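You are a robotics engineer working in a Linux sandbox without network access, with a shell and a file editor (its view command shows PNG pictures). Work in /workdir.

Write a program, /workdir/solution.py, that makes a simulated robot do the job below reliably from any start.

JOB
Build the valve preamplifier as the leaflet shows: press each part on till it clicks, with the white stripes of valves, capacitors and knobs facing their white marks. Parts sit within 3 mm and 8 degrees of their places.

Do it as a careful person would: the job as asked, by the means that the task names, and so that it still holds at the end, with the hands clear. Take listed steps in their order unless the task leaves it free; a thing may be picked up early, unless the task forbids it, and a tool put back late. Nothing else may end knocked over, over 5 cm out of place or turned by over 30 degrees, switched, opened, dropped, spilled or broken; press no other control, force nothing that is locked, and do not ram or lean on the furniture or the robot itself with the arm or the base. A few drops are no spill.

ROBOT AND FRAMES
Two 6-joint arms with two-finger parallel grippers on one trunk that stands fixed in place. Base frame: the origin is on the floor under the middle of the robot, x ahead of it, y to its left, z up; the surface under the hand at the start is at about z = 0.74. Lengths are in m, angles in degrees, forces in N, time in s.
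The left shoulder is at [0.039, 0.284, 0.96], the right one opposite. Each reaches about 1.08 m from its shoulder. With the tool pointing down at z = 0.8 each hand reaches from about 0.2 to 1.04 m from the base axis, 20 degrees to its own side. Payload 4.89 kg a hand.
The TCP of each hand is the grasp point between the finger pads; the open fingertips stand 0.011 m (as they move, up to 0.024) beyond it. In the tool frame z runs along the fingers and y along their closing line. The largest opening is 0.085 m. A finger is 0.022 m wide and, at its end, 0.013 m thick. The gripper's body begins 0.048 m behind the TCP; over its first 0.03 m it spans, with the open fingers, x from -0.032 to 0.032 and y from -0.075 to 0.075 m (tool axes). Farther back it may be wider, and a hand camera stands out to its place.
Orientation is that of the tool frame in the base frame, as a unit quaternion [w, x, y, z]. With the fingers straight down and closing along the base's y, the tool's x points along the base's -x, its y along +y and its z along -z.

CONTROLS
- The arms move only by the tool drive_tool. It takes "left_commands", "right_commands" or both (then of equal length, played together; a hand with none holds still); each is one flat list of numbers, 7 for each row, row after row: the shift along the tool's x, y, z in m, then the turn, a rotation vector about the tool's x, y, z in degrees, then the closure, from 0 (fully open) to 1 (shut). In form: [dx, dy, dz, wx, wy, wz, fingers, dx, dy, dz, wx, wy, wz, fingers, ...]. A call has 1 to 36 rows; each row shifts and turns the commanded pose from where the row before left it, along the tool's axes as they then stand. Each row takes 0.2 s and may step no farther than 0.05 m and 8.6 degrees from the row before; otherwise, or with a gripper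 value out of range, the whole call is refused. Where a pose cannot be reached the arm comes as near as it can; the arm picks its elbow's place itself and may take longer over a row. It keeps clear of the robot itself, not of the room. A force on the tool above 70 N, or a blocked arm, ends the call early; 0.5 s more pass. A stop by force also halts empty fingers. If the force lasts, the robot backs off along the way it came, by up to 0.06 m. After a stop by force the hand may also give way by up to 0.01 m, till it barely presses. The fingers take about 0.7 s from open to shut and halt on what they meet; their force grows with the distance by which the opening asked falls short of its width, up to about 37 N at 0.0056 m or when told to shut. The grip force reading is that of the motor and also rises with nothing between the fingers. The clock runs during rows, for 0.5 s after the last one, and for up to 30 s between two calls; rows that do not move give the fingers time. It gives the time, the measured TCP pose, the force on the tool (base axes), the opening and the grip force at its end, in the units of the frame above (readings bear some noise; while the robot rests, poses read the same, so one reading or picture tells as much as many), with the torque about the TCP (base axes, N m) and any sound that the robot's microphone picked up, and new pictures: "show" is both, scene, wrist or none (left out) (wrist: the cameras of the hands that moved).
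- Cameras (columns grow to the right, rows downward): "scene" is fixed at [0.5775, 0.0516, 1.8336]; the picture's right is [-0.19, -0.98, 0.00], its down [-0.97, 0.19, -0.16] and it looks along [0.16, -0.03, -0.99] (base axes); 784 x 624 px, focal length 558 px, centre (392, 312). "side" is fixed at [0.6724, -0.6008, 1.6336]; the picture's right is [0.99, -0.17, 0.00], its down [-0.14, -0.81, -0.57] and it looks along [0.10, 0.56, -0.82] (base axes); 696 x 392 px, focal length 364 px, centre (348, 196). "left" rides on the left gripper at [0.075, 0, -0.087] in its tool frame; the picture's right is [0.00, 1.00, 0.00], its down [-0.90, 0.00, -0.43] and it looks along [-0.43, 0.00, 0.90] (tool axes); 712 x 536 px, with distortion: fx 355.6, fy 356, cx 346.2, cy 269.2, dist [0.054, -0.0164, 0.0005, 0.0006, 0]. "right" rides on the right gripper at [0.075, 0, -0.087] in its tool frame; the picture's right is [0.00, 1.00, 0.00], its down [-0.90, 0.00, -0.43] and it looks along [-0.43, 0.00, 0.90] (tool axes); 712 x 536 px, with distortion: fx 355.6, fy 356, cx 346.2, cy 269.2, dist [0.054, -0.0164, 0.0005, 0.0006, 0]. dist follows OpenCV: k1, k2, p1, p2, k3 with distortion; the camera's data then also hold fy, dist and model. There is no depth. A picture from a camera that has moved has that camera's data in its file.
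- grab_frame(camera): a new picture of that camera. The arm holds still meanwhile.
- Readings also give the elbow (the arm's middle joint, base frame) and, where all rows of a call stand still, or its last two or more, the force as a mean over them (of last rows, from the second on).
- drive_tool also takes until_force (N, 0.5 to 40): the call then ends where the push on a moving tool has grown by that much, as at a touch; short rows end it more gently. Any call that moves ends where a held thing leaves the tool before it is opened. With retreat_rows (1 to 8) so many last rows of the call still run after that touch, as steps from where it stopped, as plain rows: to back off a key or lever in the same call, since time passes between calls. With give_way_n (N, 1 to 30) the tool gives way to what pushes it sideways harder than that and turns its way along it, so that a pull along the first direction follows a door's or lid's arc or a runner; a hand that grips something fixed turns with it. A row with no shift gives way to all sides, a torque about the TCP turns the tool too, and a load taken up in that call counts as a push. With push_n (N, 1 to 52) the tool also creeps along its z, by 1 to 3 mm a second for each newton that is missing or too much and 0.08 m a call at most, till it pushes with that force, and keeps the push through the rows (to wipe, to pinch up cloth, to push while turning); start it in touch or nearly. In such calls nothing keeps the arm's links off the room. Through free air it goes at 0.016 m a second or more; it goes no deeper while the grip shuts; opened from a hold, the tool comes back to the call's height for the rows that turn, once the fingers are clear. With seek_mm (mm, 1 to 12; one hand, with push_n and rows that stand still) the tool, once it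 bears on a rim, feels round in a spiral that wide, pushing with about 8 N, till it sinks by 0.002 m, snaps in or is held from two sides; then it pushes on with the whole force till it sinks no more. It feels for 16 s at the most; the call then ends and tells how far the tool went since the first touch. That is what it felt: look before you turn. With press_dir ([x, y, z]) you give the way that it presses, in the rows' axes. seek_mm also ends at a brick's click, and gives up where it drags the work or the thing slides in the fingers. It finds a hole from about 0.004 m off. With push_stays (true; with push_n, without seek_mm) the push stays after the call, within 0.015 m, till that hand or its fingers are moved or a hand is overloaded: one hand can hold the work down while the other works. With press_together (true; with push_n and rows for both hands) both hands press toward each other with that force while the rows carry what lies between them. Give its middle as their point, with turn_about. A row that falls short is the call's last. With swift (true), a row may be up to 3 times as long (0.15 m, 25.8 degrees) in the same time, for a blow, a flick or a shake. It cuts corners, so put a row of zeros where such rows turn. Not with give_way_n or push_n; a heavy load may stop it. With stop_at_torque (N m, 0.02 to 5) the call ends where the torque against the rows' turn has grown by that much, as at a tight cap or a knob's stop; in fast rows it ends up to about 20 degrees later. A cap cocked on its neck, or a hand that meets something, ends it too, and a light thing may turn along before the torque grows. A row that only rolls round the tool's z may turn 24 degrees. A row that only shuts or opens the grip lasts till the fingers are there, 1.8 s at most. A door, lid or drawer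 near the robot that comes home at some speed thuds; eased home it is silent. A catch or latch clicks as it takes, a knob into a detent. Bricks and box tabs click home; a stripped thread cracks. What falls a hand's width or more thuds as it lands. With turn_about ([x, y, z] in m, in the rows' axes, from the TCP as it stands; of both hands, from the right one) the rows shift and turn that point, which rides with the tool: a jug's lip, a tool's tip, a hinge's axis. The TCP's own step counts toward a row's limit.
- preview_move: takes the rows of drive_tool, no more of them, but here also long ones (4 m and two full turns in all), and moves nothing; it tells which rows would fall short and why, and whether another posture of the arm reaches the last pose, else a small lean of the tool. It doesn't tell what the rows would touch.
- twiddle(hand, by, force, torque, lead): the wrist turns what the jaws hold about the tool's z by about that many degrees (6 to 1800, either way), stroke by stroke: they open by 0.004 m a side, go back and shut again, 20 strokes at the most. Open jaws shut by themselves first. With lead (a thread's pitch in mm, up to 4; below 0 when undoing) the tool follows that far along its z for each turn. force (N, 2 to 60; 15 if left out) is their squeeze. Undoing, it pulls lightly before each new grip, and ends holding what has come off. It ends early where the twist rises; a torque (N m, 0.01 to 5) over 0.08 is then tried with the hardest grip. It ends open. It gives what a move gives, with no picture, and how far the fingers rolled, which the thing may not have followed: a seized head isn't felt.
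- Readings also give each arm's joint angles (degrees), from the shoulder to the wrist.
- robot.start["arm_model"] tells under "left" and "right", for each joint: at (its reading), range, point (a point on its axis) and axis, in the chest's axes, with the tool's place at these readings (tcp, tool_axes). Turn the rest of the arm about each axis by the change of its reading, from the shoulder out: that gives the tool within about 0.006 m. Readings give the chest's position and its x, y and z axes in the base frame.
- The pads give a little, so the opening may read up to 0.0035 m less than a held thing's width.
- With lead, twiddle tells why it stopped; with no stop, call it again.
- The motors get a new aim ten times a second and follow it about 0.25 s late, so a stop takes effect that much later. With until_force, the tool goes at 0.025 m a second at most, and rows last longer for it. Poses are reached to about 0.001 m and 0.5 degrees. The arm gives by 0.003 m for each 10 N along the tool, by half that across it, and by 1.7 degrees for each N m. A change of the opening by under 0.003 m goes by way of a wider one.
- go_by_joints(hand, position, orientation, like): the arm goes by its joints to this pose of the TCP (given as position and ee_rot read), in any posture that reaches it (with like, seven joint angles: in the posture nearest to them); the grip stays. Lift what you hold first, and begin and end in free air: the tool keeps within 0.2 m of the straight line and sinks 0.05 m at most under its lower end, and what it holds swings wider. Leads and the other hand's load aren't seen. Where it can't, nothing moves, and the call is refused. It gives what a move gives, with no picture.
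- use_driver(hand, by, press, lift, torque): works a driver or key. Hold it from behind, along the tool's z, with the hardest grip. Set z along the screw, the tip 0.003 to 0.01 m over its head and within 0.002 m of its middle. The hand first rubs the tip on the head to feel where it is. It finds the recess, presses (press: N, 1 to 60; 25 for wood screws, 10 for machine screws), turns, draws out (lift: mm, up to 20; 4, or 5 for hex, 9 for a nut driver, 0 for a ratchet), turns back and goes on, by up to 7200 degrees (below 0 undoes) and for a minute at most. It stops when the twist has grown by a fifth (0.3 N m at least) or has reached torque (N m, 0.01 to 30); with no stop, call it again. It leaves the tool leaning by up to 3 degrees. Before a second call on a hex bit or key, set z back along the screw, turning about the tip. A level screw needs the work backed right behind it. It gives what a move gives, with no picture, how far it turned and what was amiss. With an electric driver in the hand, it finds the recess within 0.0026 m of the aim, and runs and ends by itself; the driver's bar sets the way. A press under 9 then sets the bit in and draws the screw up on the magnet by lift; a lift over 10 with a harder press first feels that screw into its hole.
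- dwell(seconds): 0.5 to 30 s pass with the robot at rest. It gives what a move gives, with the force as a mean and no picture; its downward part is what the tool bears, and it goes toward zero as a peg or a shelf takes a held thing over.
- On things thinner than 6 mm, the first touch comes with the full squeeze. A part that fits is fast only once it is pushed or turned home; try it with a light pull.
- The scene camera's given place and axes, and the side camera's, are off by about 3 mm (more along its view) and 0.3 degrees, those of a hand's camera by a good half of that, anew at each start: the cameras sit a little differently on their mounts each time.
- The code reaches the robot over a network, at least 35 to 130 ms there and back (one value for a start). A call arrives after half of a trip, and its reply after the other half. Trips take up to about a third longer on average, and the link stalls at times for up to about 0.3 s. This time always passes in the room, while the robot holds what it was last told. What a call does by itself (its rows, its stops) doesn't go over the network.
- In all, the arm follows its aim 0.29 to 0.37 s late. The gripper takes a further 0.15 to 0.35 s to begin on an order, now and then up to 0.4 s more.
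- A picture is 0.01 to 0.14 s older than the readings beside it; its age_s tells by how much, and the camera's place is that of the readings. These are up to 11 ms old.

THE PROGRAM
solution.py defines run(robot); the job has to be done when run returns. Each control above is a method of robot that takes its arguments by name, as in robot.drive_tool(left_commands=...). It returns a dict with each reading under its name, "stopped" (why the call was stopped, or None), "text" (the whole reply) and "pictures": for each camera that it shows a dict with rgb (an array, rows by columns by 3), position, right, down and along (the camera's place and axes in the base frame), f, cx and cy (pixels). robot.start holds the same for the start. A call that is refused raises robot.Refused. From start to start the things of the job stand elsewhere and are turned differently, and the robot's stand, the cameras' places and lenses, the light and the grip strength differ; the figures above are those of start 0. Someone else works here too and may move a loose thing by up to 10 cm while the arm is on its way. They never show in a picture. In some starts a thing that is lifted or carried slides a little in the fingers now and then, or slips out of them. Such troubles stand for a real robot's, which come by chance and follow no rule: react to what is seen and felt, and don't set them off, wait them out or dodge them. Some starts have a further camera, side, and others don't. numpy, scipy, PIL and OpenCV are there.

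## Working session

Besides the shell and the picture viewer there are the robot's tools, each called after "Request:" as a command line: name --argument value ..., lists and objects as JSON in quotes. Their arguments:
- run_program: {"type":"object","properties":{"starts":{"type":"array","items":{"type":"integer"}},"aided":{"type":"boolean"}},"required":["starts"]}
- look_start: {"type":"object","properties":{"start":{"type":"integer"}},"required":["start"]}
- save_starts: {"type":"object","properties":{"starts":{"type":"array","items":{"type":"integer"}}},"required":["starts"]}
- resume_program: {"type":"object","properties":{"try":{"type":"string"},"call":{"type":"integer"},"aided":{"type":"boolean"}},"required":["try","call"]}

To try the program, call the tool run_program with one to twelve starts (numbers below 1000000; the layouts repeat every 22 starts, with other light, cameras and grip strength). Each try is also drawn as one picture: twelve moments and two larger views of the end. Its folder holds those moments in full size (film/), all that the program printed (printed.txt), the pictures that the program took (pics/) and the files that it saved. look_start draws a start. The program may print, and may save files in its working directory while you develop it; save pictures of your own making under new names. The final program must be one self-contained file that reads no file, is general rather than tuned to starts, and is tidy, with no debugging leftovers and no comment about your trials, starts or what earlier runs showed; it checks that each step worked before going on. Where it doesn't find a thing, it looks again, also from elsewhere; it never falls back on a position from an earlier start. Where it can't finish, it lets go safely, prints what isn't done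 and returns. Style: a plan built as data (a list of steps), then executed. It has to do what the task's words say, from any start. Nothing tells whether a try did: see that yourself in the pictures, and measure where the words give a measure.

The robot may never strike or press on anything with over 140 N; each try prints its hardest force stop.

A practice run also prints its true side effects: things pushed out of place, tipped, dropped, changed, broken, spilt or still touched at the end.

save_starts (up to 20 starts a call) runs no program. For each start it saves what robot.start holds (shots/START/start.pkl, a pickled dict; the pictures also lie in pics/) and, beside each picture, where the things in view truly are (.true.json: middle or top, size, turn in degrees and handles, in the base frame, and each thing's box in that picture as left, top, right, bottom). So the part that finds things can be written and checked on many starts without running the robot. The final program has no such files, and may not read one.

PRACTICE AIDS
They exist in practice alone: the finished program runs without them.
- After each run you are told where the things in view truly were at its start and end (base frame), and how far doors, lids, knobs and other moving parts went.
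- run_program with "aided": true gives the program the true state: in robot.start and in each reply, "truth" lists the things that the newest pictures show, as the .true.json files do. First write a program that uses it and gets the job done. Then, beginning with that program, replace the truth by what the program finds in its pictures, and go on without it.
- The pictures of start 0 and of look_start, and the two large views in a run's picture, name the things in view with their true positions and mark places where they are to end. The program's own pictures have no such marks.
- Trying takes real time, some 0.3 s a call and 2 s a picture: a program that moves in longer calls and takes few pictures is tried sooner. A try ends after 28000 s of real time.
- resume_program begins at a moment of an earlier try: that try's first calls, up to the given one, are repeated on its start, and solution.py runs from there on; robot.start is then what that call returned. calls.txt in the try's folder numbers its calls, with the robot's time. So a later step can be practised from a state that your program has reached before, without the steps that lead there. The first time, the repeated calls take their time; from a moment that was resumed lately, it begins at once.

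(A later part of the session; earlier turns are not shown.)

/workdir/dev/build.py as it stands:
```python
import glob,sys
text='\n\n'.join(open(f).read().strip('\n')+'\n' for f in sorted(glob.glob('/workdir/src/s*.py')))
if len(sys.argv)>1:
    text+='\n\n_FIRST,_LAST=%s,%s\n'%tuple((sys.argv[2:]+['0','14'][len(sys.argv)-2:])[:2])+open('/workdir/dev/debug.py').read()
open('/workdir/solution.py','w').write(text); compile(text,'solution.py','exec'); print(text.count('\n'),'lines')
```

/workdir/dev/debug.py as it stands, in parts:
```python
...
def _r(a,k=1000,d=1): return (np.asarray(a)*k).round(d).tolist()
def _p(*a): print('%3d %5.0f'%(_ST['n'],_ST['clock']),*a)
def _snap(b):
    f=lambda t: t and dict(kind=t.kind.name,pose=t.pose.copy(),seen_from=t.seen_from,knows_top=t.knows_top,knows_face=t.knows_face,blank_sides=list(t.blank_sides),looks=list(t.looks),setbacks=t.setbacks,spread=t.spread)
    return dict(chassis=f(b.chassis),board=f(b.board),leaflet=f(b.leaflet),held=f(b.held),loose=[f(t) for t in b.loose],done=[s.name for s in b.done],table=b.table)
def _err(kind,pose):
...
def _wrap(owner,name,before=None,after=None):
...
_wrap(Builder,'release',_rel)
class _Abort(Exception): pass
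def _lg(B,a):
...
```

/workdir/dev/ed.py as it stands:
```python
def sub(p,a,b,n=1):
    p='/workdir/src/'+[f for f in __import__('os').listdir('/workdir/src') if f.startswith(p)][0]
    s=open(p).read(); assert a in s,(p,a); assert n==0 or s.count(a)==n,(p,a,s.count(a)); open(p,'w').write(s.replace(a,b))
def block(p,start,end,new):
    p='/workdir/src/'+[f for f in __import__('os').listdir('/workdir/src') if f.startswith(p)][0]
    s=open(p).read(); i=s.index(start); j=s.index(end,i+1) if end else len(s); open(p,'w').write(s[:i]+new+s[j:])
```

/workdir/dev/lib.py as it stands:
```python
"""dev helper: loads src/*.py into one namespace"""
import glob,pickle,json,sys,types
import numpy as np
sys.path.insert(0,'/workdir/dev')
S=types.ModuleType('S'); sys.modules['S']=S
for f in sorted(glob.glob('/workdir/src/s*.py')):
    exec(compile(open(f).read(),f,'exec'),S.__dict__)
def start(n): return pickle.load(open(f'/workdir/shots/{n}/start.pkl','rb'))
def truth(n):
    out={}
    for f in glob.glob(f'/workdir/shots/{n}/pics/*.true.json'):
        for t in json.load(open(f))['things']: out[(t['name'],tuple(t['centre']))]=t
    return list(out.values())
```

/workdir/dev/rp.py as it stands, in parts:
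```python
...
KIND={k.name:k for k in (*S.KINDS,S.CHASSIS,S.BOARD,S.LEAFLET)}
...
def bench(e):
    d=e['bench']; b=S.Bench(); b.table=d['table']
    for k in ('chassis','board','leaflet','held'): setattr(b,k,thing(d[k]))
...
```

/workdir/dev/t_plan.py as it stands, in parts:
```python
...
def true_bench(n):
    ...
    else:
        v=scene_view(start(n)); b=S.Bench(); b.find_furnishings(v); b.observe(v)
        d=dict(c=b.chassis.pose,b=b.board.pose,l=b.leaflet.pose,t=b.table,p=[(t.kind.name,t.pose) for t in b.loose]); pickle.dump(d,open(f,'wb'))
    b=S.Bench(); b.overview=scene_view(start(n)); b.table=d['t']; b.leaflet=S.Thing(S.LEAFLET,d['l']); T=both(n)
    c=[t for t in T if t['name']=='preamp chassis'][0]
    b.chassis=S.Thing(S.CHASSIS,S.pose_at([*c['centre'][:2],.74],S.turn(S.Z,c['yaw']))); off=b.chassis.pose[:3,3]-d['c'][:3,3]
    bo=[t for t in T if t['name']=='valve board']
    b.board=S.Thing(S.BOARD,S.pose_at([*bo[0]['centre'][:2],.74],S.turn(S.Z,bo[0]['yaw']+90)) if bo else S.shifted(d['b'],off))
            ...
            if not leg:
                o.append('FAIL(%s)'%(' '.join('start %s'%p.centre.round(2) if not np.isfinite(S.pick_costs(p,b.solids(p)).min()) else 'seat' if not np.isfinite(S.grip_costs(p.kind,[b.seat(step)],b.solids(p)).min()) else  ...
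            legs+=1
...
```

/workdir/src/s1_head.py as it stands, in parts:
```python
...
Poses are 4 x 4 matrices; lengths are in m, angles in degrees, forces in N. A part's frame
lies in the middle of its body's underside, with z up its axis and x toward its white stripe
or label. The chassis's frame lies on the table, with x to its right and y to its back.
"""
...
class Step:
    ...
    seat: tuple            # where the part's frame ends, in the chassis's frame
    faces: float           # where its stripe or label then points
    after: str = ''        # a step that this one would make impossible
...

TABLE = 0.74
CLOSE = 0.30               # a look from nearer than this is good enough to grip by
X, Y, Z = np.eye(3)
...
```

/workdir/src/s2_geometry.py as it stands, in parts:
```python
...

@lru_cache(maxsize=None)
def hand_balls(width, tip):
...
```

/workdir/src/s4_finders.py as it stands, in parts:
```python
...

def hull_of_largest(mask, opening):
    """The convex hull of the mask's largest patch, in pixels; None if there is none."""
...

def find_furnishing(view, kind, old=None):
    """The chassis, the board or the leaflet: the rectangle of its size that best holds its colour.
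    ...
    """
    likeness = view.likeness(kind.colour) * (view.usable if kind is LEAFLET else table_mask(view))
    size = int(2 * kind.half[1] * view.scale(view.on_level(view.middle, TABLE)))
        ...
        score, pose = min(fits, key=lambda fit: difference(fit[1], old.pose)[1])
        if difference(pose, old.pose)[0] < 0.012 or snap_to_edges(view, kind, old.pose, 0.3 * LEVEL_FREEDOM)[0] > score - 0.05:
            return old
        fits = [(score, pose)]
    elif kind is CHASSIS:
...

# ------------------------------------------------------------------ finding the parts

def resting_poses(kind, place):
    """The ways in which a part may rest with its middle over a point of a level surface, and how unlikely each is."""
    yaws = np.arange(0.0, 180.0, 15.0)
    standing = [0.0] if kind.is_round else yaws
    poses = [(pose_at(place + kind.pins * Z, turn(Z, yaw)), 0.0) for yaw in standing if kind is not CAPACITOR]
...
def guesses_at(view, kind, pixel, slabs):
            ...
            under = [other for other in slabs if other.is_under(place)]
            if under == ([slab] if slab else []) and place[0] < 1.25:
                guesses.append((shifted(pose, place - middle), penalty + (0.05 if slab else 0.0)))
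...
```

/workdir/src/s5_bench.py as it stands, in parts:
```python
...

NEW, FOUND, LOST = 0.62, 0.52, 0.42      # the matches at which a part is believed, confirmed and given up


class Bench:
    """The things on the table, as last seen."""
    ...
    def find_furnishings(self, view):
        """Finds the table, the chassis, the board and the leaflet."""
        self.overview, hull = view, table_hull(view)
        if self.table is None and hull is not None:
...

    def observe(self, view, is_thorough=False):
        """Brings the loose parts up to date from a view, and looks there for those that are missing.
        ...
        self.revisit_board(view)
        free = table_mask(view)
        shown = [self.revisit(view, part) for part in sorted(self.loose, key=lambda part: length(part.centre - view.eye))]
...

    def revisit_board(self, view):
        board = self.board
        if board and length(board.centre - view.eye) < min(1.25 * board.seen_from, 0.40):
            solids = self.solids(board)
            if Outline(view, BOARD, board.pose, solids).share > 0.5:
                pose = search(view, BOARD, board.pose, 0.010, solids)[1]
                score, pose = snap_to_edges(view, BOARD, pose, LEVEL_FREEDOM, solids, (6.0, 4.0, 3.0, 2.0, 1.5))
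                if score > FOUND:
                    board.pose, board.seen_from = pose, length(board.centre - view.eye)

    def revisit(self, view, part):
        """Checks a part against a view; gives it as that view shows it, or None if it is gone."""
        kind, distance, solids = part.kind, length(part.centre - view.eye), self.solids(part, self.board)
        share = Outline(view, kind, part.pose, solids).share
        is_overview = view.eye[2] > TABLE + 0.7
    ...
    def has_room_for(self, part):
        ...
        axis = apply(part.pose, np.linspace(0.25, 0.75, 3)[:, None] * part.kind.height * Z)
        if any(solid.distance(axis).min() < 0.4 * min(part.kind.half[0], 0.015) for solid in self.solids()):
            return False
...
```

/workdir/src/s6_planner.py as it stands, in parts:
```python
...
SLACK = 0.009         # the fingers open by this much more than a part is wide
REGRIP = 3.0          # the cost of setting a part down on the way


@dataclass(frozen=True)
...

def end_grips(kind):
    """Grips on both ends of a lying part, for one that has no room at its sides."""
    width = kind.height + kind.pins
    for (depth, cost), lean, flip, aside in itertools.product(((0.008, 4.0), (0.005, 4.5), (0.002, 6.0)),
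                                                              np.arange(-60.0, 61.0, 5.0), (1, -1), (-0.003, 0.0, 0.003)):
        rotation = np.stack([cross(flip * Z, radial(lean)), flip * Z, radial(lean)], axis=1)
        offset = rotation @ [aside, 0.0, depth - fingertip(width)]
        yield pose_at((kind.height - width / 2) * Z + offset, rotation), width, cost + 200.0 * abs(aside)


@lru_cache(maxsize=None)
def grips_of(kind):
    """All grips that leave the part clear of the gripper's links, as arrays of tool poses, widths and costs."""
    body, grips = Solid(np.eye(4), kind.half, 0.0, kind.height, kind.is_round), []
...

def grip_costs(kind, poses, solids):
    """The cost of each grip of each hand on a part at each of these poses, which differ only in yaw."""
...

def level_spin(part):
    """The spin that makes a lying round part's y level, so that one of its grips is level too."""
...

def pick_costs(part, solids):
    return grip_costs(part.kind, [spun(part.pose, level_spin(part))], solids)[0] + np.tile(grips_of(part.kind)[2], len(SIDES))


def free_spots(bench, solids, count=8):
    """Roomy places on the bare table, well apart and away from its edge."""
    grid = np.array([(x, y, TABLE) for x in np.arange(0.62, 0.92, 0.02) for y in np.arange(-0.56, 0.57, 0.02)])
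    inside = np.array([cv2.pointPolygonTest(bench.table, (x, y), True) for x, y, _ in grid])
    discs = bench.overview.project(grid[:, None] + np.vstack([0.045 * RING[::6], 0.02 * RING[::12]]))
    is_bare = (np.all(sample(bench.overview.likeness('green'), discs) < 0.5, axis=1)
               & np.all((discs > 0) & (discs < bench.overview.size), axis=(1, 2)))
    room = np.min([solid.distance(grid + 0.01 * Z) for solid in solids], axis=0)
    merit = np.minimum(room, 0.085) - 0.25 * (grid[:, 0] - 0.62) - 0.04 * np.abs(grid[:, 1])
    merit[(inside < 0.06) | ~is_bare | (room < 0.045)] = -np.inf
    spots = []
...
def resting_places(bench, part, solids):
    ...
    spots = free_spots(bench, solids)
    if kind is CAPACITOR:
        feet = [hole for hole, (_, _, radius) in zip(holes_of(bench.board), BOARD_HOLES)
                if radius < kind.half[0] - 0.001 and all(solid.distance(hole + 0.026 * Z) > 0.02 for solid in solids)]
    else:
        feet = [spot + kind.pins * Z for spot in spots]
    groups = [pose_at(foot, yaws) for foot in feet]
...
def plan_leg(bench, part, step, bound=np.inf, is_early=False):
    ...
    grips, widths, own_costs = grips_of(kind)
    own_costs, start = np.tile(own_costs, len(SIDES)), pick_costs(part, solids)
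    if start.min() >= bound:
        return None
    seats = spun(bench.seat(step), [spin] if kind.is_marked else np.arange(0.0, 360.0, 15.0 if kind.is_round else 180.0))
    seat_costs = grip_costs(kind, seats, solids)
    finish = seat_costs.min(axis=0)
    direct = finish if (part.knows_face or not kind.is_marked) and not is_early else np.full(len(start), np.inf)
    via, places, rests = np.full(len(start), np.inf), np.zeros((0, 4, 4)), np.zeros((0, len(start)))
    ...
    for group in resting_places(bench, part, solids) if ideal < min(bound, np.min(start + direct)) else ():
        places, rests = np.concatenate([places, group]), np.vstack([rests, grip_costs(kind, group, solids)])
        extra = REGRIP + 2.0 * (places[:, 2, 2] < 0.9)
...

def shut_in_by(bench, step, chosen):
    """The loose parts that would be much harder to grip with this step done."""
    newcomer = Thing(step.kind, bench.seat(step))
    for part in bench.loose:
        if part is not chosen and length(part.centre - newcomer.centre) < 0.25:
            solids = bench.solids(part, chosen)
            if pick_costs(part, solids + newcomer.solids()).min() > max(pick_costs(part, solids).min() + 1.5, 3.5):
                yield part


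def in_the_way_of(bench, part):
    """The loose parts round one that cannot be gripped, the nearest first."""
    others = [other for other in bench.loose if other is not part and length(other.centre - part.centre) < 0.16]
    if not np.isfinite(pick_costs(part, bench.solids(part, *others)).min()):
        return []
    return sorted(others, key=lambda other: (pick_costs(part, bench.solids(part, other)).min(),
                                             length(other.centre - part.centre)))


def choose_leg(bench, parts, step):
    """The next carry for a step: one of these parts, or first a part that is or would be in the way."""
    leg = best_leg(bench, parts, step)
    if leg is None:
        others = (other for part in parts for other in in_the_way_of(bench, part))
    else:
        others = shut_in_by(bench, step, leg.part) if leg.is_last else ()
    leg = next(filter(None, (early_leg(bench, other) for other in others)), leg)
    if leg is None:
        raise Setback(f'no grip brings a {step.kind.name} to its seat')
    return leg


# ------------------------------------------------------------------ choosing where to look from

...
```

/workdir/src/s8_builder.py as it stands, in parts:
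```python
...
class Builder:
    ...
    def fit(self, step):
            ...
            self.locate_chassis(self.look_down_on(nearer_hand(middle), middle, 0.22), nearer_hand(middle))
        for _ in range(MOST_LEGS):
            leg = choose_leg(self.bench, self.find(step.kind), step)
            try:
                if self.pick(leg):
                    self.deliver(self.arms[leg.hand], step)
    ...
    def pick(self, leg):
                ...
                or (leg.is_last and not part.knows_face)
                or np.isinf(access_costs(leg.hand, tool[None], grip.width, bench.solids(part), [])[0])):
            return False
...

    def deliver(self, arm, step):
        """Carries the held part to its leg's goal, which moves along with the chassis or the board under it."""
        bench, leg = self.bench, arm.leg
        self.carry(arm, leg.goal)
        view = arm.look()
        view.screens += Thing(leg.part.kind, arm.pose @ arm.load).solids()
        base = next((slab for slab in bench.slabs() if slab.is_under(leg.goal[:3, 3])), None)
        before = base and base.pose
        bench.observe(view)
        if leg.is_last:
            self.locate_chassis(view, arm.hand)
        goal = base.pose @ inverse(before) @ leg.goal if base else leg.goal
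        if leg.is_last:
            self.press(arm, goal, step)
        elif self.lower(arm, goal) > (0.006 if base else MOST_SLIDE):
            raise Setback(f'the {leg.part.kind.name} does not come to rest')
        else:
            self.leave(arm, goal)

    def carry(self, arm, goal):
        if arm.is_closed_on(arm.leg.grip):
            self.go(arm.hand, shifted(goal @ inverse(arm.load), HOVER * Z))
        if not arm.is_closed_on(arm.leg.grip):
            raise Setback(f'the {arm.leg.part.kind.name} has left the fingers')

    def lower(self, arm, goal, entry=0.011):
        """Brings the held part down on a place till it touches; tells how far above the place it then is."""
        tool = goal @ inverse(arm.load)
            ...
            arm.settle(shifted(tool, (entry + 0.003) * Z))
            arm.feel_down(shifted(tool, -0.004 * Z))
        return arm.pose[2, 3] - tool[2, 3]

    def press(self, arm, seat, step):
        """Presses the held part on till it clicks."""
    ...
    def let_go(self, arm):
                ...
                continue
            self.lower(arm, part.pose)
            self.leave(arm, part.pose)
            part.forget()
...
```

```bash
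cd /workdir/dev; python3 - <<'E'
from ed import *
# ---- table edge
block('s4','def hull_of_largest','def find_furnishing','''def find_table(view):
    """The table's top as a solid. Its front edge is the line at which the wood begins most sharply."""
    step, best = 0.005, (-np.inf, None)
    grid = np.pad(square_grid(0.7, step), ((0, 0), (0, 0), (0, 1)))[:, 90:191]
    for yaw in np.arange(-15.0, 15.1, 1.0):
        frame = pose_at([0.6, 0.0, TABLE], turn(Z, yaw))
        seen = view.sees(apply(frame, grid))
        wood = (sample(view.likeness('wood'), view.project(apply(frame, grid))) * seen).sum(axis=0) / (seen.sum(axis=0) + 20)
        rise = np.convolve(wood, np.r_[np.ones(6), -np.ones(6)], 'valid')
        if rise.max() > best[0]:
            best = rise.max(), frame @ pose_at([grid[0, rise.argmax() + 6, 0] - step / 2 + TABLE_HALF[0], 0.0, 0.0])
    return Solid(best[1], TABLE_HALF, -0.1, 0.1)


def table_mask(view, table):
    """The pixels that show the table, or may show something that stands on it."""
    pixels = np.stack(np.meshgrid(*(np.arange(1.5, size, 4.0) for size in view.size)), axis=-1)
    mask = np.any([table.distance(view.on_level(pixels, TABLE + height)) < 0.0 for height in (0.0, 0.06)], axis=0)
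    return cv2.resize(mask.astype(np.float32), tuple(view.size), interpolation=cv2.INTER_NEAREST) * view.usable


''')
sub('s4','def find_furnishing(view, kind, old=None):','def find_furnishing(view, kind, table, old=None):')
sub('s4','table_mask(view))','table_mask(view, table))')
sub('s4',' and place[0] < 1.25:',':')
sub('s1','TABLE = 0.74\n','TABLE, TABLE_HALF = 0.74, (0.32, 0.72)     # its height, and half of the size that matters\n')
block('s5',"        self.overview, hull = view","    def observe",'''        self.overview, self.table = view, self.table or find_table(view)
        self.chassis = find_furnishing(view, CHASSIS, self.table, self.chassis)
        self.board = find_furnishing(view, BOARD, self.table, self.board)
        self.leaflet = find_furnishing(view, LEAFLET, self.table, self.leaflet)

''')
sub('s5','free = table_mask(view)','free = table_mask(view, self.table)')
sub('s5',"        if any(solid.distance(axis).min()","        if self.table.distance(part.centre) > 0.0:\n            return False\n        if any(solid.distance(axis).min()")
sub('s6',"""    inside = np.array([cv2.pointPolygonTest(bench.table, (x, y), True) for x, y, _ in grid])
""","")
sub('s6',"(inside < 0.06)","(bench.table.distance(grid) > -0.07)")
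sub('s6',"np.arange(0.62, 0.92, 0.02)","np.arange(0.62, 0.96, 0.02)")
sub('s1',"toward its white stripe\nor label. The chassis's frame","toward its white\nstripe. The chassis's frame")
sub('s1',"where its stripe or label then points","where its stripe then points")
s=open('t_plan.py').read().replace("b.table=d['t'];","b.table=S.find_table(b.overview);").replace("t=b.table,","");open('t_plan.py','w').write(s)
s=open('rp.py').read().replace("b.table=d['table']","b.table=S.Solid(d['table'] if np.shape(d['table'])==(4,4) else S.pose_at([.925,0,.74]),S.TABLE_HALF,-.1,.1)");open('rp.py','w').write(s)
s=open('debug.py').read().replace("table=b.table)","table=b.table and b.table.pose)");open('debug.py','w').write(s)
E
cat > /tmp/x.py <<'E'
import sys; sys.path.insert(0,'/workdir/dev')
from t_parts import *
from rp import *
def rep(n,v,T):
    b=S.Bench(); b.find_furnishings(v); T={t['name']:t for t in T}
    e=lambda th,t,o:(round(1e3*S.length(th.pose[:2,3]-t['centre'][:2])),round(float(S.wrapped(S.bearing(th.pose[:3,0])-t['yaw']-o)))) if th and t else th and th.pose[:2,3].round(2).tolist()
    print(n,'%.3f'%(b.table.centre[0]-.32),round(S.bearing(b.table.pose[:3,0])),e(b.chassis,T.get('preamp chassis'),0),e(b.board,T.get('valve board'),90),bool(b.leaflet),end=' | ')
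for n in range(40): rep(n,scene_view(start(n)),both(n))
for s in (1,2,3):
    e=load((9,s))[3]; rep('run%d'%s,view(e),both(s))
E
python3 /tmp/x.py
```

```text
0 0.607 0 (1, 0) (2, 1) True | 1 0.617 0 (6, 0) (7, 0) True | 2 0.613 0 (4, 0) (2, 0) True | 3 0.617 0 (4, 0) (5, 0) True | 4 0.607 0 (6, 0) (6, 0) True | 5 0.607 0 (8, 0) (6, 0) True | 6 0.657 0 (3, 0) [0.86, 0.22] True | 7 0.607 0 (3, 0) (0, 0) True | 8 0.613 0 (4, 0) (5, 0) True | 9 0.607 0 (5, 0) (3, 0) True | 10 0.607 0 (6, 0) (8, 0) True | 11 0.613 0 (3, 0) (2, 0) True | 12 0.613 0 (4, 0) (5, 0) True | 13 0.613 0 (4, 0) (4, 0) True | 14 0.607 0 (9, 0) (6, 0) True | 15 0.613 0 (3, -1) (3, 0) True | 16 0.603 0 (7, 0) (5, 0) True | 17 0.657 0 (2, -1) (3, 0) True | 18 0.667 0 (9, 0) (9, 0) True | 19 0.617 0 (7, 0) (7, 0) True | 20 0.613 0 (5, 0) [0.84, 0.32] True | 21 0.603 0 (7, 0) (7, 0) True | 22 0.607 0 (10, -1) (11, 0) True | 23 0.613 0 (3, 0) (3, 1) True | 24 0.607 0 (1, 0) (4, 0) True | 25 0.607 0 (3, 0) (3, 0) True | 26 0.613 0 (1, 0) (2, 0) True | 27 0.607 0 (4, 0) (4, 0) True | 28 0.662 0 (4, 0) [0.86, 0.22] True | 29 0.613 0 (3, 0) (4, 0) True | 30 0.613 0 (3, 0) (3, 0) True | 31 0.613 0 (3, 0) (4, 0) True | 32 0.613 0 (4, 0) (5, 0) True | 33 0.602 1 (6, 1) (9, 0) True | 34 0.607 0 (2, 0) (4, 0) True | 35 0.603 0 (8, -1) (7, 0) True | 36 0.607 0 (5, 0) (8, 0) True | 37 0.613 0 (4, 0) (2, 0) True | 38 0.607 0 (2, 0) (3, 0) True | 39 0.662 0 (4, -1) (6, -1) True | run1 0.617 0 (6, 0) (7, 0) True | run2 0.613 0 (4, 0) (2, 0) True | run3 0.617 0 (5, 0) (5, 0) True | 
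```

```bash
cd /workdir/dev; python3 - <<'E'
from ed import *
sub('s4',"TABLE + height)) < 0.0 for","TABLE + height)) < 0.02 for")
sub('s5',"self.table.distance(part.centre) > 0.0:","self.table.distance(part.centre) > 0.02:")
# ---- awkward grips
sub('s6',"REGRIP = 3.0          # the cost of setting a part down on the way\n","REGRIP = 3.0          # the cost of setting a part down on the way\nAWKWARD = 5.0         # the least cost of a grip on a part's ends\n")
block('s6','def end_grips','@lru_cache','''def end_grips(kind):
    """Grips on both ends of a part that lies with its x down, square or askew, for one that has no room at its sides."""
    span = kind.height + kind.pins
    for (depth, cost), lean, flip, skew, aside in itertools.product(
            ((0.008, 0.0), (0.005, 0.5), (0.003, 1.5)), np.arange(-55.0, 56.0, 5.0), (1, -1),
            np.arange(-24.0, 25.0, 8.0), (-0.003, 0.0, 0.003)):
        width = span + (0.002 if skew else 0.0)
        rotation = turn(X, skew) @ np.stack([cross(flip * Z, radial(lean)), flip * Z, radial(lean)], axis=1)
        offset = rotation @ [aside, 0.0, depth - fingertip(width)]
        yield pose_at((kind.height - span / 2) * Z + offset, rotation), width, AWKWARD + cost + 200.0 * abs(aside) + (skew / 16.0) ** 2


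''')
block('s6','def grip_costs','def level_spin','''def grip_costs(kind, poses, solids, wanted):
    """The cost of each wanted grip, with each hand, on a part at each of these poses, which differ only in yaw."""
    grips, widths, _ = grips_of(kind)
    costs = np.full((len(poses), len(SIDES), len(grips)), np.inf)
    own = Thing(kind, poses[0]).solids() if len(poses) == 1 or (kind.is_round and poses[0][2, 2] > 0.98) else ()
    for width in np.unique(widths[wanted]):
        chosen = wanted & (widths == width)
        tools = (np.array(poses)[:, None] @ grips[chosen]).reshape(-1, 4, 4)
        keys = np.round(tools[:, :3].reshape(-1, 12), 4) @ np.sqrt(np.arange(2.0, 14.0)) ** np.pi
        _, firsts, copies = np.unique(keys, return_index=True, return_inverse=True)
        for index, hand in enumerate(SIDES):
            costs[:, index, chosen] = access_costs(hand, tools[firsts], width, solids, own)[copies].reshape(len(poses), -1)
    return costs.reshape(len(poses), -1)


''')
block('s6','def pick_costs','def free_spots','''def pick_costs(part, solids):
    """The cost of each grip, with each hand, on a part where it is. Awkward grips count only if no other is cheap."""
    own_costs, poses = grips_of(part.kind)[2], [spun(part.pose, level_spin(part))]
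    for limit in (AWKWARD, np.inf):
        costs = grip_costs(part.kind, poses, solids, own_costs < limit)[0] + np.tile(own_costs, len(SIDES))
        if costs.min() < AWKWARD or own_costs.max() < limit:
            break
    return costs


''')
sub('s6',"""    own_costs, start = np.tile(own_costs, len(SIDES)), pick_costs(part, solids)
    if start.min() >= bound:
        return None
""","""    start = pick_costs(part, solids)
    if start.min() >= bound:
        return None
    wanted = own_costs < AWKWARD
    wanted[np.argsort(start)[:4] % len(grips)] = True
    own_costs = np.tile(own_costs, len(SIDES))
""")
sub('s6',"grip_costs(kind, seats, solids)","grip_costs(kind, seats, solids, wanted)")
sub('s6',"grip_costs(kind, group, solids)","grip_costs(kind, group, solids, wanted)")
block('s6','def shut_in_by','# -----','''def shut_in_by(bench, step, chosen):
    """The loose parts near a step's seat that are awkward to grip, or would be much harder to grip with it done."""
    newcomer, solids = Thing(step.kind, bench.seat(step)), bench.solids(*bench.loose)
    for part in bench.loose:
        if part is not chosen and length(part.centre - newcomer.centre) < 0.25:
            limit = np.clip(pick_costs(part, solids).min() + 1.5, 3.5, AWKWARD)
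            if pick_costs(part, solids + newcomer.solids()).min() > limit:
                yield part


def in_the_way_of(bench, part):
    """The loose parts round one that cannot be gripped because of them, the most hindering first."""
    others = [other for other in bench.loose if other is not part and length(other.centre - part.centre) < 0.16]
    if not np.isfinite(pick_costs(part, bench.solids(part, *others)).min()):
        return []
    return sorted(others, key=lambda other: (pick_costs(part, bench.solids(part, other)).min(),
                                             length(other.centre - part.centre)))


def choose_leg(bench, parts, step):
    """The next carry for a step: one of these parts, or first a part that is or would be in the way."""
    leg = best_leg(bench, parts, step)
    if leg is None:
        others = (other for part in parts for other in in_the_way_of(bench, part))
    else:
        others = shut_in_by(bench, step, leg.part) if leg.is_last else ()
    leg = next(filter(None, (early_leg(bench, other) for other in others)), leg)
    if leg is None:
        raise Setback(f'no grip brings a {step.kind.name} to its seat')
    return leg


''')
s=open('t_plan.py').read().replace("S.grip_costs(p.kind,[b.seat(step)],b.solids(p))","S.grip_costs(p.kind,[b.seat(step)],b.solids(p),S.grips_of(p.kind)[2]<5)");open('t_plan.py','w').write(s)
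E
(timeout 560 python3 t_plan.py 2 16 20 1 4 & timeout 560 python3 t_plan.py 19 13 6 12 14; wait)
```

```text
19 18 [capac rEL 8.9]>r0 l30u>r30 l45u>r0 r45u>r0 71
13 16 l0u>r30 l30u>l0 l60u>l30 FAIL(start [ 1.03 -0.01  0.75]) 33
2 17 [capac lEL 6.8]>r15 l45u>l15 l75u>l0 106
6 19 [valve l45u 1.8]>l15 [yello r30u 0.3]>l45 l45u>l0 l60u>l30 r30u>r0 42
16 19 [capac rEL 7.1]>r15 [red k r30u 1.9]>r15 l30u>r0 r45u>l15 r60u>r15 75
12 16 l0u>r30 l45u>r15 38
20 18 [capac lEL 6.2]>l15 [yello l30u 1.6]>l15 l45u>l0 l60u>l15 70
14 18 [yello r45u 0.4]>[capac l120L 6.1]>r15 l45u>l0 r45u>l15 70
1 18 [black r15u 0.6]>r15 l75u>l0 r120L*15>r45u>l0 59
4 18 r15u>r0 [red k r15u 1.3]>r0 l75u>l0 l75u>r15 41
```

```bash
cd /workdir/dev; cat >> /workdir/src/s4_finders.py <<'E'


def pose_in_hand(view, kind, tool, pose):
    """A held part's pose, corrected where the view shows that it has slid or turned between the pads."""
    slides = [shifted(pose, tool[:3, :3] @ [x, 0.0, z]) for x, z in square_grid(0.0161, 0.002).reshape(-1, 2)]
    scores = np.array([match(view, kind, Outline(view, kind, slide))[0] for slide in slides])
    offsets = length(np.array(slides)[:, :3, 3] - pose[:3, 3])
    freedom = np.vstack([tool[:3, :3] * [0.002, 0.0005, 0.002], np.zeros((3, 3))])
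    score, shown = snap_to_edges(view, kind, slides[np.argmax(scores - 5.0 * offsets)], freedom, ranges=(8, 6, 4, 3, 2))
    if score > 0.7 and scores.max() > scores[offsets < 0.003].max() + 0.08:
        pose = shown
    angle = stripe_angle(view, kind, shown, [])[0] if kind.is_marked and score > FOUND else None
    if angle is None or (kind.pins and abs(wrapped(angle - bearing(local(shown, view.eye)))) > 45.0):
        return pose
    return spun(pose, angle) if abs(wrapped(angle)) > 3.5 else pose
E
python3 - <<'E'
from ed import *
sub('s5',"NEW, FOUND, LOST = 0.62, 0.52, 0.42      # the matches at which a part is believed, confirmed and given up\n\n\n","")
sub('s4',"# ------------------------------------------------------------------ finding the parts\n\n","# ------------------------------------------------------------------ finding the parts\n\nNEW, FOUND, LOST = 0.62, 0.52, 0.42      # the matches at which a part is believed, confirmed and given up\n\n\n")
E
cat > t_hand.py <<'E'
from rp import *
import sys
rng=np.random.default_rng(0)
for r in eval(sys.argv[1]):
    L=load(r)
    for n,e in L.items():
        if e['by'][1]!='deliver' or not e['file'] or not e['truth']: continue
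        k=KIND[e['bench']['held']['kind']]; v=view(e,L); T=e['arm']['pose']; P=T@e['arm']['load']
        cen=lambda P:S.apply(P,[0,0,(k.height-k.pins)/2])
        ts=[t for t in e['truth'] if t['name']==NM[k.name] and S.length(cen(P)-t['centre'])<.03]
        if not ts: continue
        t=ts[0]; yaw=lambda P:round(float(S.wrapped(t['yaw']+(90 if 'knob' in k.name else -90)-S.bearing(P[:3,0])))) if k.is_marked and P[2,2]>.9 else ''
        d=lambda P:(1000*(cen(P)-t['centre'])).round().astype(int).tolist()
        t0=time.time(); Q=S.pose_in_hand(v,k,T,P); a=rng.uniform(0,6.28); P2=S.spun(S.shifted(P,T[:3,:3]@[.009*np.cos(a),0,.009*np.sin(a)]),12); Q2=S.pose_in_hand(v,k,T,P2)
        bad=S.length(np.array(d(Q2)))>3.5 or abs(yaw(Q2) or 0)>3
        if Q is not P or bad or S.length(np.array(d(P)))>3: print(r,n,k.name[:9],d(P),yaw(P),'->',(d(Q),yaw(Q)) if Q is not P else 'same','| moved',(d(Q2),yaw(Q2)) if bad else 'ok','az %.0f'%S.bearing(S.local(P,v.eye)))
print(time.time()-t0)
E
python3 t_hand.py "[8,(9,1),(9,2),(9,3)]"
```

```text
8 62 valve [-5, 6, -4] 7 -> ([-1, 1, 3], 7) | moved ([-3, 3, 4], -5) az -47
8 90 valve [0, 1, 1] -168 -> same | moved ([0, -3, -8], -180) az 96
8 125 valve [-1, 0, 0] 7 -> same | moved ([-9, 2, 3], -5) az -32
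8 343 shield [-1, 0, 13]  -> ([0, -1, 0], '') | moved ok az -164
8 378 green tra [0, 0, 0]  -> same | moved ([0, 2, 9], '') az -91
8 395 yellow tr [2, 0, 0]  -> same | moved ([6, 0, 8], '') az -0
8 412 capacitor [1, -1, 1] -2 -> same | moved ([-7, 2, 4], -1) az -15
8 428 capacitor [0, -1, 1] -132 -> same | moved ([5, -1, 1], -144) az -1
8 507 red knob [0, 0, 0] 0 -> same | moved ([-6, 0, 7], 0) az -179
(9, 1) 56 valve [2, 1, -5] -1 -> ([2, 2, -1], -1) | moved ok az 15
(9, 1) 71 valve [0, 0, 0] -1 -> same | moved ([0, 0, 2], -13) az 46
(9, 1) 87 valve [0, -1, 0] -21 -> same | moved ([5, -9, -3], -33) az -76
(9, 1) 108 valve [2, 0, 0] 9 -> same | moved ([0, 0, -9], -3) az 19
(9, 1) 187 green tra [0, -2, -5]  -> same | moved ([0, -7, 2], '') az -90
(9, 1) 216 yellow tr [1, -1, 0]  -> same | moved ([0, 8, -4], '') az 91
(9, 1) 232 capacitor [0, 0, 1] -2 -> same | moved ([-2, 2, -5], -14) az 98
(9, 1) 324 capacitor [-4, -4, 1] -74 -> ([1, 1, -1], -74) | moved ([2, 3, -1], -86) az -177
(9, 2) 51 valve [-2, 0, 0] -1 -> same | moved ([0, 1, 0], -13) az 89
(9, 2) 63 valve [0, 0, 1] 0 -> same | moved ([1, 1, -1], -12) az 74
(9, 2) 78 valve [1, 0, -1] 1 -> same | moved ([8, 0, -6], -11) az 89
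(9, 2) 157 yellow tr [-2, 0, 0]  -> ([9, 0, -2], '') | moved ([5, 0, 6], '') az 89
(9, 2) 170 capacitor [0, 0, -1] -36 -> same | moved ([3, 3, 7], -48) az 166
(9, 2) 184 capacitor [0, -1, 0] 2 -> same | moved ([-5, 7, 2], 0) az 30
(9, 3) 50 valve [0, -1, 0] 2 -> same | moved ([0, 2, -8], -10) az 88
(9, 3) 63 valve [0, 0, 0] -2 -> same | moved ([-1, 2, -1], -14) az 44
(9, 3) 77 valve [0, -2, 0] 3 -> same | moved ([0, 0, -9], -9) az 103
(9, 3) 119 shield [0, -1, 0]  -> same | moved ([4, 7, -1], '') az -180
(9, 3) 147 yellow tr [0, 0, 0]  -> same | moved ([0, -6, -7], '') az -96
(9, 3) 177 capacitor [0, 0, 2] -18 -> same | moved ([-3, 1, -3], -30) az 175
(9, 3) 194 capacitor [-1, 0, 0] 12 -> ([-1, 0, 0], 0) | moved ([-7, 0, 6], 0) az -0
(9, 3) 231 capacitor [0, 0, -1] -3 -> same | moved ([3, -2, 0], -15) az -44
(9, 3) 302 black kno [0, 0, -1] -1 -> same | moved ([3, 3, -9], -2) az -135
1.351222276687622
```

```bash
cd /workdir/dev; python3 - <<'E'
from ed import *
block('s4','def pose_in_hand',None,'''def turn_in_hand(view, kind, pose):
    """By how much a held part has turned from this pose, as far as its stripe shows; it may also hang lower."""
    slides = [pose @ pose_at(-drop * Z) for drop in np.arange(-0.003, 0.018, 0.001)]
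    nearest = max(slides, key=lambda slide: match(view, kind, Outline(view, kind, slide))[0])
    freedom = np.vstack([pose[:3, :3] * [0.0007, 0.0007, 0.002], np.zeros((3, 3))])
    score, shown = snap_to_edges(view, kind, nearest, freedom, ranges=(8, 6, 4, 3, 2))
    angle = stripe_angle(view, kind, shown, [])[0] if score > FOUND else None
    if angle is None or (kind.pins and abs(wrapped(angle - bearing(local(shown, view.eye)))) > 45.0):
        return 0.0
    return wrapped(angle)
''')
E
cat > t_hand.py <<'E'
from rp import *
import sys
rng=np.random.default_rng(0)
for r in eval(sys.argv[1]):
    L=load(r); out=[]
    for n,e in L.items():
        if e['by'][1]!='deliver' or not e['file'] or not e['truth']: continue
        k=KIND[e['bench']['held']['kind']]; v=view(e,L); T=e['arm']['pose']; P=T@e['arm']['load']
        cen=lambda P:S.apply(P,[0,0,(k.height-k.pins)/2])
        ts=[t for t in e['truth'] if t['name']==NM[k.name] and S.length(cen(P)-t['centre'])<.03]
        if not ts or not k.is_marked or P[2,2]<.9: continue
        t=ts[0]; yaw=lambda P:float(S.wrapped(t['yaw']+(90 if 'knob' in k.name else -90)-S.bearing(P[:3,0])))
        a=S.turn_in_hand(v,k,P); P2=S.spun(S.shifted(P,.008*S.Z),12); a2=S.turn_in_hand(v,k,P2)
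        if a or a2: out.append('%d %s %.0f: %s %s'%(n,k.name[:5],yaw(P),'%.1f'%S.wrapped(a-yaw(P)) if a else '-','%.1f'%S.wrapped(a2-yaw(P2)) if a2 else '-'))
    print(r,' | '.join(out))
E
python3 t_hand.py "[8,(9,1),(9,2),(9,3)]"
```

```text
8 108 valve -0: -0.3 -0.3 | 147 valve -1: 0.2 0.1 | 412 capac -2: 4.4 4.9 | 492 red k -4: 1.7 1.7 | 507 red k 0: -0.1 -0.1 | 527 black 0: -0.1 -0.1 | 544 black -2: 1.1 1.1
(9, 1) 56 valve -1: -0.9 -0.8 | 71 valve -1: 2.5 2.4 | 124 valve 0: -0.5 -0.6 | 203 black 0: -0.4 -0.4
(9, 2) 184 capac 2: -1.6 -2.4
(9, 3) 162 capac -2: -0.8 -0.8 | 194 capac 12: -0.1 -0.1 | 247 red k -1: -0.7 -0.7 | 266 red k 0: -1.7 -1.7 | 284 black 1: 0.7 0.7 | 302 black -1: 1.8 1.8
```

```bash
cd /workdir/dev; python3 - <<'E'
from ed import *
sub('s6',"""    finish = seat_costs.min(axis=0)
""","""    if kind is CAPACITOR:
        is_unseen = np.abs(wrapped(bearing(grips[:, :3, :3] @ CAMERA_SEAT + grips[:, :3, 3]) + spin)) > 40.0
        seat_costs += 0.6 * np.tile(is_unseen, len(SIDES))
    finish = seat_costs.min(axis=0)
""")
block('s8','    def deliver','    def carry','''    def deliver(self, arm, step):
        """Carries the held part to its leg's goal, which moves along with the chassis or the board under it."""
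        bench, leg, kind = self.bench, arm.leg, arm.leg.part.kind
        self.carry(arm, leg.goal)
        view = arm.look()
        angle = turn_in_hand(view, kind, arm.pose @ arm.load) if leg.is_last and kind.is_marked else 0.0
        view.screens += Thing(kind, arm.pose @ arm.load).solids()
        base = next((slab for slab in bench.slabs() if slab.is_under(leg.goal[:3, 3])), None)
        before = base and base.pose
        bench.observe(view)
        if leg.is_last:
            self.locate_chassis(view, arm.hand)
        elif base and np.isinf(base.seen_from):
            raise Setback(f'the {base.kind.name} is not where it was')
        goal = base.pose @ inverse(before) @ leg.goal if base else leg.goal
        if abs(angle) > 4.0:
            arm.load = spun(arm.load, angle)
            if not is_accessible(arm.hand, goal @ inverse(arm.load), leg.grip.width, bench.solids()):
                raise Setback(f'the {kind.name} has turned in the fingers')
        if leg.is_last:
            self.press(arm, goal, step)
        elif self.put_down(arm, goal):
            self.leave(arm, goal)
        else:
            raise Setback(f'the {kind.name} does not come to rest')

''')
sub('s8',"""                or np.isinf(access_costs(leg.hand, tool[None], grip.width, bench.solids(part), [])[0])):""","""                or not is_accessible(leg.hand, tool, grip.width, bench.solids(part))):""")
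sub('s6','def grip_costs','''def is_accessible(hand, tool, width, solids):
    return np.isfinite(access_costs(hand, tool[None], width, solids, [])[0])


def grip_costs''')
sub('s8',"arm.feel_down(shifted(tool, -0.004 * Z))","arm.feel_down(shifted(tool, -0.012 * Z))")
sub('s8','    def press(self','''    def put_down(self, arm, goal):
        """Lowers the held part on a resting place, feeling for a hole where there is one; tells whether it rests there."""
        height = self.lower(arm, goal)
        if arm.leg.part.kind.pins and goal[2, 2] > 0.98 and self.bench.board and self.bench.board.is_under(goal[:3, 3]):
            if 0.005 < height < 0.016:
                arm.push_home(8.0)
            return abs((arm.pose @ arm.load)[2, 3] - goal[2, 3]) < 0.007
        return -0.010 < height < MOST_SLIDE

    def press(self''')
sub('s8',"            self.lower(arm, part.pose)\n","            self.put_down(arm, part.pose)\n")
sub('s5',"""            if Outline(view, BOARD, board.pose, solids).share > 0.5:
""","""            share = Outline(view, BOARD, board.pose, solids).share
            if share > 0.5:
""")
sub('s5',"""                    board.pose, board.seen_from = pose, length(board.centre - view.eye)
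""","""                    board.pose, board.seen_from = pose, length(board.centre - view.eye)
                elif score < LOST:
                    board.seen_from = np.inf
""")
sub('s5',"""            share = Outline(view, BOARD, board.pose, solids).share
            if share > 0.5:
""","""            if Outline(view, BOARD, board.pose, solids).share > 0.5:
""")
s=open('debug.py').read()
s=s.replace("def _p(*a): print('%3d %5.0f'%(_ST['n'],_ST['clock']),*a)","""import builtins as _bi
_F=open('log.txt','w')
def print(*a):
    _bi.print(*a,file=_F,flush=True)
    if a and str(a[0]).startswith(('Not done','The pre','aborted','real','Traceback')): _bi.print(*a)
def _p(*a): print('%3d %5.0f'%(_ST['n'],_ST['clock']),*a)""")
s=s.replace("class _Abort","""_wrap(globals(),'turn_in_hand',None,lambda o,c,*a:abs(o)>4 and _p('   turned in hand %.1f'%o))
def _bd(o,c,b,v):
    if b.board and c<np.inf and b.board.seen_from==np.inf: _p('   board lost')
_wrap(Bench,'revisit_board',lambda b,v:b.board and b.board.seen_from,_bd)
class _Abort""")
s=s.replace("_MOST=5","_MOST=7")
open('debug.py','w').write(s)
E
cat > /tmp/x.py <<'E'
import sys; sys.path.insert(0,'/workdir/dev')
from rp import *
for r in (8,(9,2),(9,3)):
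    L=load(r); out=[]
    for n,e in L.items():
        if not e['arm'] or not e['file'] or not e['bench']['board'] or n<17: continue
        b=bench(e); v=view(e,L); bd=b.board
        if e['arm']['load'] is not None: v.screens+=S.Thing(b.held.kind,e['arm']['pose']@e['arm']['load']).solids()
        if S.length(bd.centre-v.eye)>.4: continue
        so=b.solids(bd); sh=S.Outline(v,S.BOARD,bd.pose,so).share
        if sh<.3: continue
        f=lambda P:S.snap_to_edges(v,S.BOARD,S.search(v,S.BOARD,P,.01,so)[1],S.LEVEL_FREEDOM,so,(6,4,3,2,1.5))[0]
        out.append('%d%s %.2f %.2f/%.2f'%(n,'*' if e['by'][1]=='deliver' else '',sh,f(bd.pose),f(S.shifted(bd.pose,[.03,.02,0]))))
    print(r,' | '.join(out))
E
python3 /tmp/x.py
```

```text
Traceback (most recent call last):
  File "/tmp/x.py", line 8, in <module>
    if e['arm']['load'] is not None: v.screens+=S.Thing(b.held.kind,e['arm']['pose']@e['arm']['load']).solids()
                                                        ^^^^^^^^^^^
AttributeError: 'NoneType' object has no attribute 'kind'
```

```bash
cd /workdir/dev; sed -i "s/if e\['arm'\]\['load'\] is not None: v.screens/if b.held: v.screens/" /tmp/x.py; python3 /tmp/x.py
```

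```text
Traceback (most recent call last):
  File "/tmp/x.py", line 8, in <module>
    if b.held: v.screens+=S.Thing(b.held.kind,e['arm']['pose']@e['arm']['load']).solids()
                                              ~~~~~~~~~~~~~~~~^~~~~~~~~~~~~~~~~
ValueError: matmul: Input operand 1 does not have enough dimensions (has 0, gufunc core with signature (n?,k),(k,m?)->(n?,m?) requires 1)
```

```bash
cd /workdir/dev; sed -i "s/if b.held: v.screens/if b.held and e['arm']['load'] is not None: v.screens/" /tmp/x.py; python3 /tmp/x.py
```

```text
8 24 0.72 0.93/0.26 | 26 0.54 0.69/0.35 | 42 0.65 0.72/0.40 | 48 0.67 0.76/0.36 | 50 0.38 0.88/0.06 | 53 0.65 0.77/0.45 | 81 0.39 0.85/0.23 | 83 0.35 0.91/0.26 | 90* 0.68 0.75/0.25 | 97 0.31 0.81/0.38 | 134 0.37 0.82/0.38 | 140 0.65 0.87/0.42 | 163 0.87 0.91/0.28 | 165 0.47 0.94/0.25 | 167 0.39 0.96/0.12 | 169 0.30 0.91/0.12 | 192 0.86 0.93/0.28 | 194 0.47 0.95/0.26 | 196 0.38 0.97/0.15 | 221 0.87 0.91/0.32 | 223 0.46 0.96/0.27 | 225 0.39 0.92/0.17 | 227 0.30 0.96/0.11 | 250 0.87 0.92/0.26 | 252 0.48 0.95/0.27 | 254 0.38 0.97/0.16 | 256 0.30 0.94/0.11 | 279 0.87 0.93/0.45 | 281 0.47 0.96/0.23 | 283 0.39 0.97/0.16 | 285 0.30 0.92/0.10 | 404 0.75 0.91/0.29 | 409 0.45 0.82/0.12 | 412* 0.71 0.87/0.17 | 421 0.78 0.81/0.24 | 527* 0.93 0.83/0.24
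(9, 2) 18 0.43 0.96/0.27 | 20 0.86 0.81/0.26 | 22 0.36 0.81/0.09 | 26 0.50 0.94/0.22 | 28 0.66 0.72/0.11 | 31 0.92 0.78/0.28 | 46 0.81 0.78/0.37 | 70 0.84 0.91/0.18 | 176 0.41 0.91/0.29 | 178 0.82 0.94/0.47
(9, 3) 20 0.70 0.88/0.36 | 22 0.56 0.95/0.28 | 24 0.57 0.90/0.23 | 42 0.62 0.93/0.16 | 57 0.66 0.97/0.17 | 63* 0.72 0.88/0.42 | 71 0.40 0.83/0.12 | 105* 0.64 0.86/0.43 | 127 0.52 0.90/0.27 | 134* 0.79 0.87/0.17 | 140 0.54 0.89/0.22 | 155 0.57 0.78/0.26 | 185 0.45 0.97/0.30 | 187 0.74 0.84/0.29 | 210 0.66 0.94/0.31 | 212 0.70 0.88/0.43 | 216 0.96 0.87/0.26 | 218 0.96 0.76/0.28 | 221 0.78 0.80/0.32 | 224 0.48 0.94/0.29 | 247* 0.69 0.82/0.37 | 284* 0.74 0.88/0.29
```

```bash
cd /workdir/dev; python3 - <<'E'
from ed import *
block('s5','    def revisit_board','    def revisit(','''    def revisit_board(self, view):
        """Refines the board's pose from a close view, or marks the board as lost."""
        board, solids = self.board, self.solids(self.board)
        distance = length(board.centre - view.eye) if board else np.inf
        share = Outline(view, BOARD, board.pose, solids).share if distance < 0.40 else 0.0
        if share > 0.35:
            pose = search(view, BOARD, board.pose, 0.010, solids)[1]
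            score, pose = snap_to_edges(view, BOARD, pose, LEVEL_FREEDOM, solids, (6.0, 4.0, 3.0, 2.0, 1.5))
            if score < FOUND:
                board.seen_from = np.inf
            elif share > 0.5 and distance < 1.25 * board.seen_from:
                board.pose, board.seen_from = pose, distance

''')
sub('s4',"""> score - 0.05:
            return old""","""> score - 0.05:
            old.seen_from = min(old.seen_from, length(place - view.eye))
            return old""")
sub('s8',"""        for _ in range(MOST_LEGS):
""","""        for _ in range(MOST_LEGS):
            if self.bench.board and np.isinf(self.bench.board.seen_from):
                self.survey()
""")
E
cd ..; python3 dev/build.py debug
```

```text
2034 lines
```

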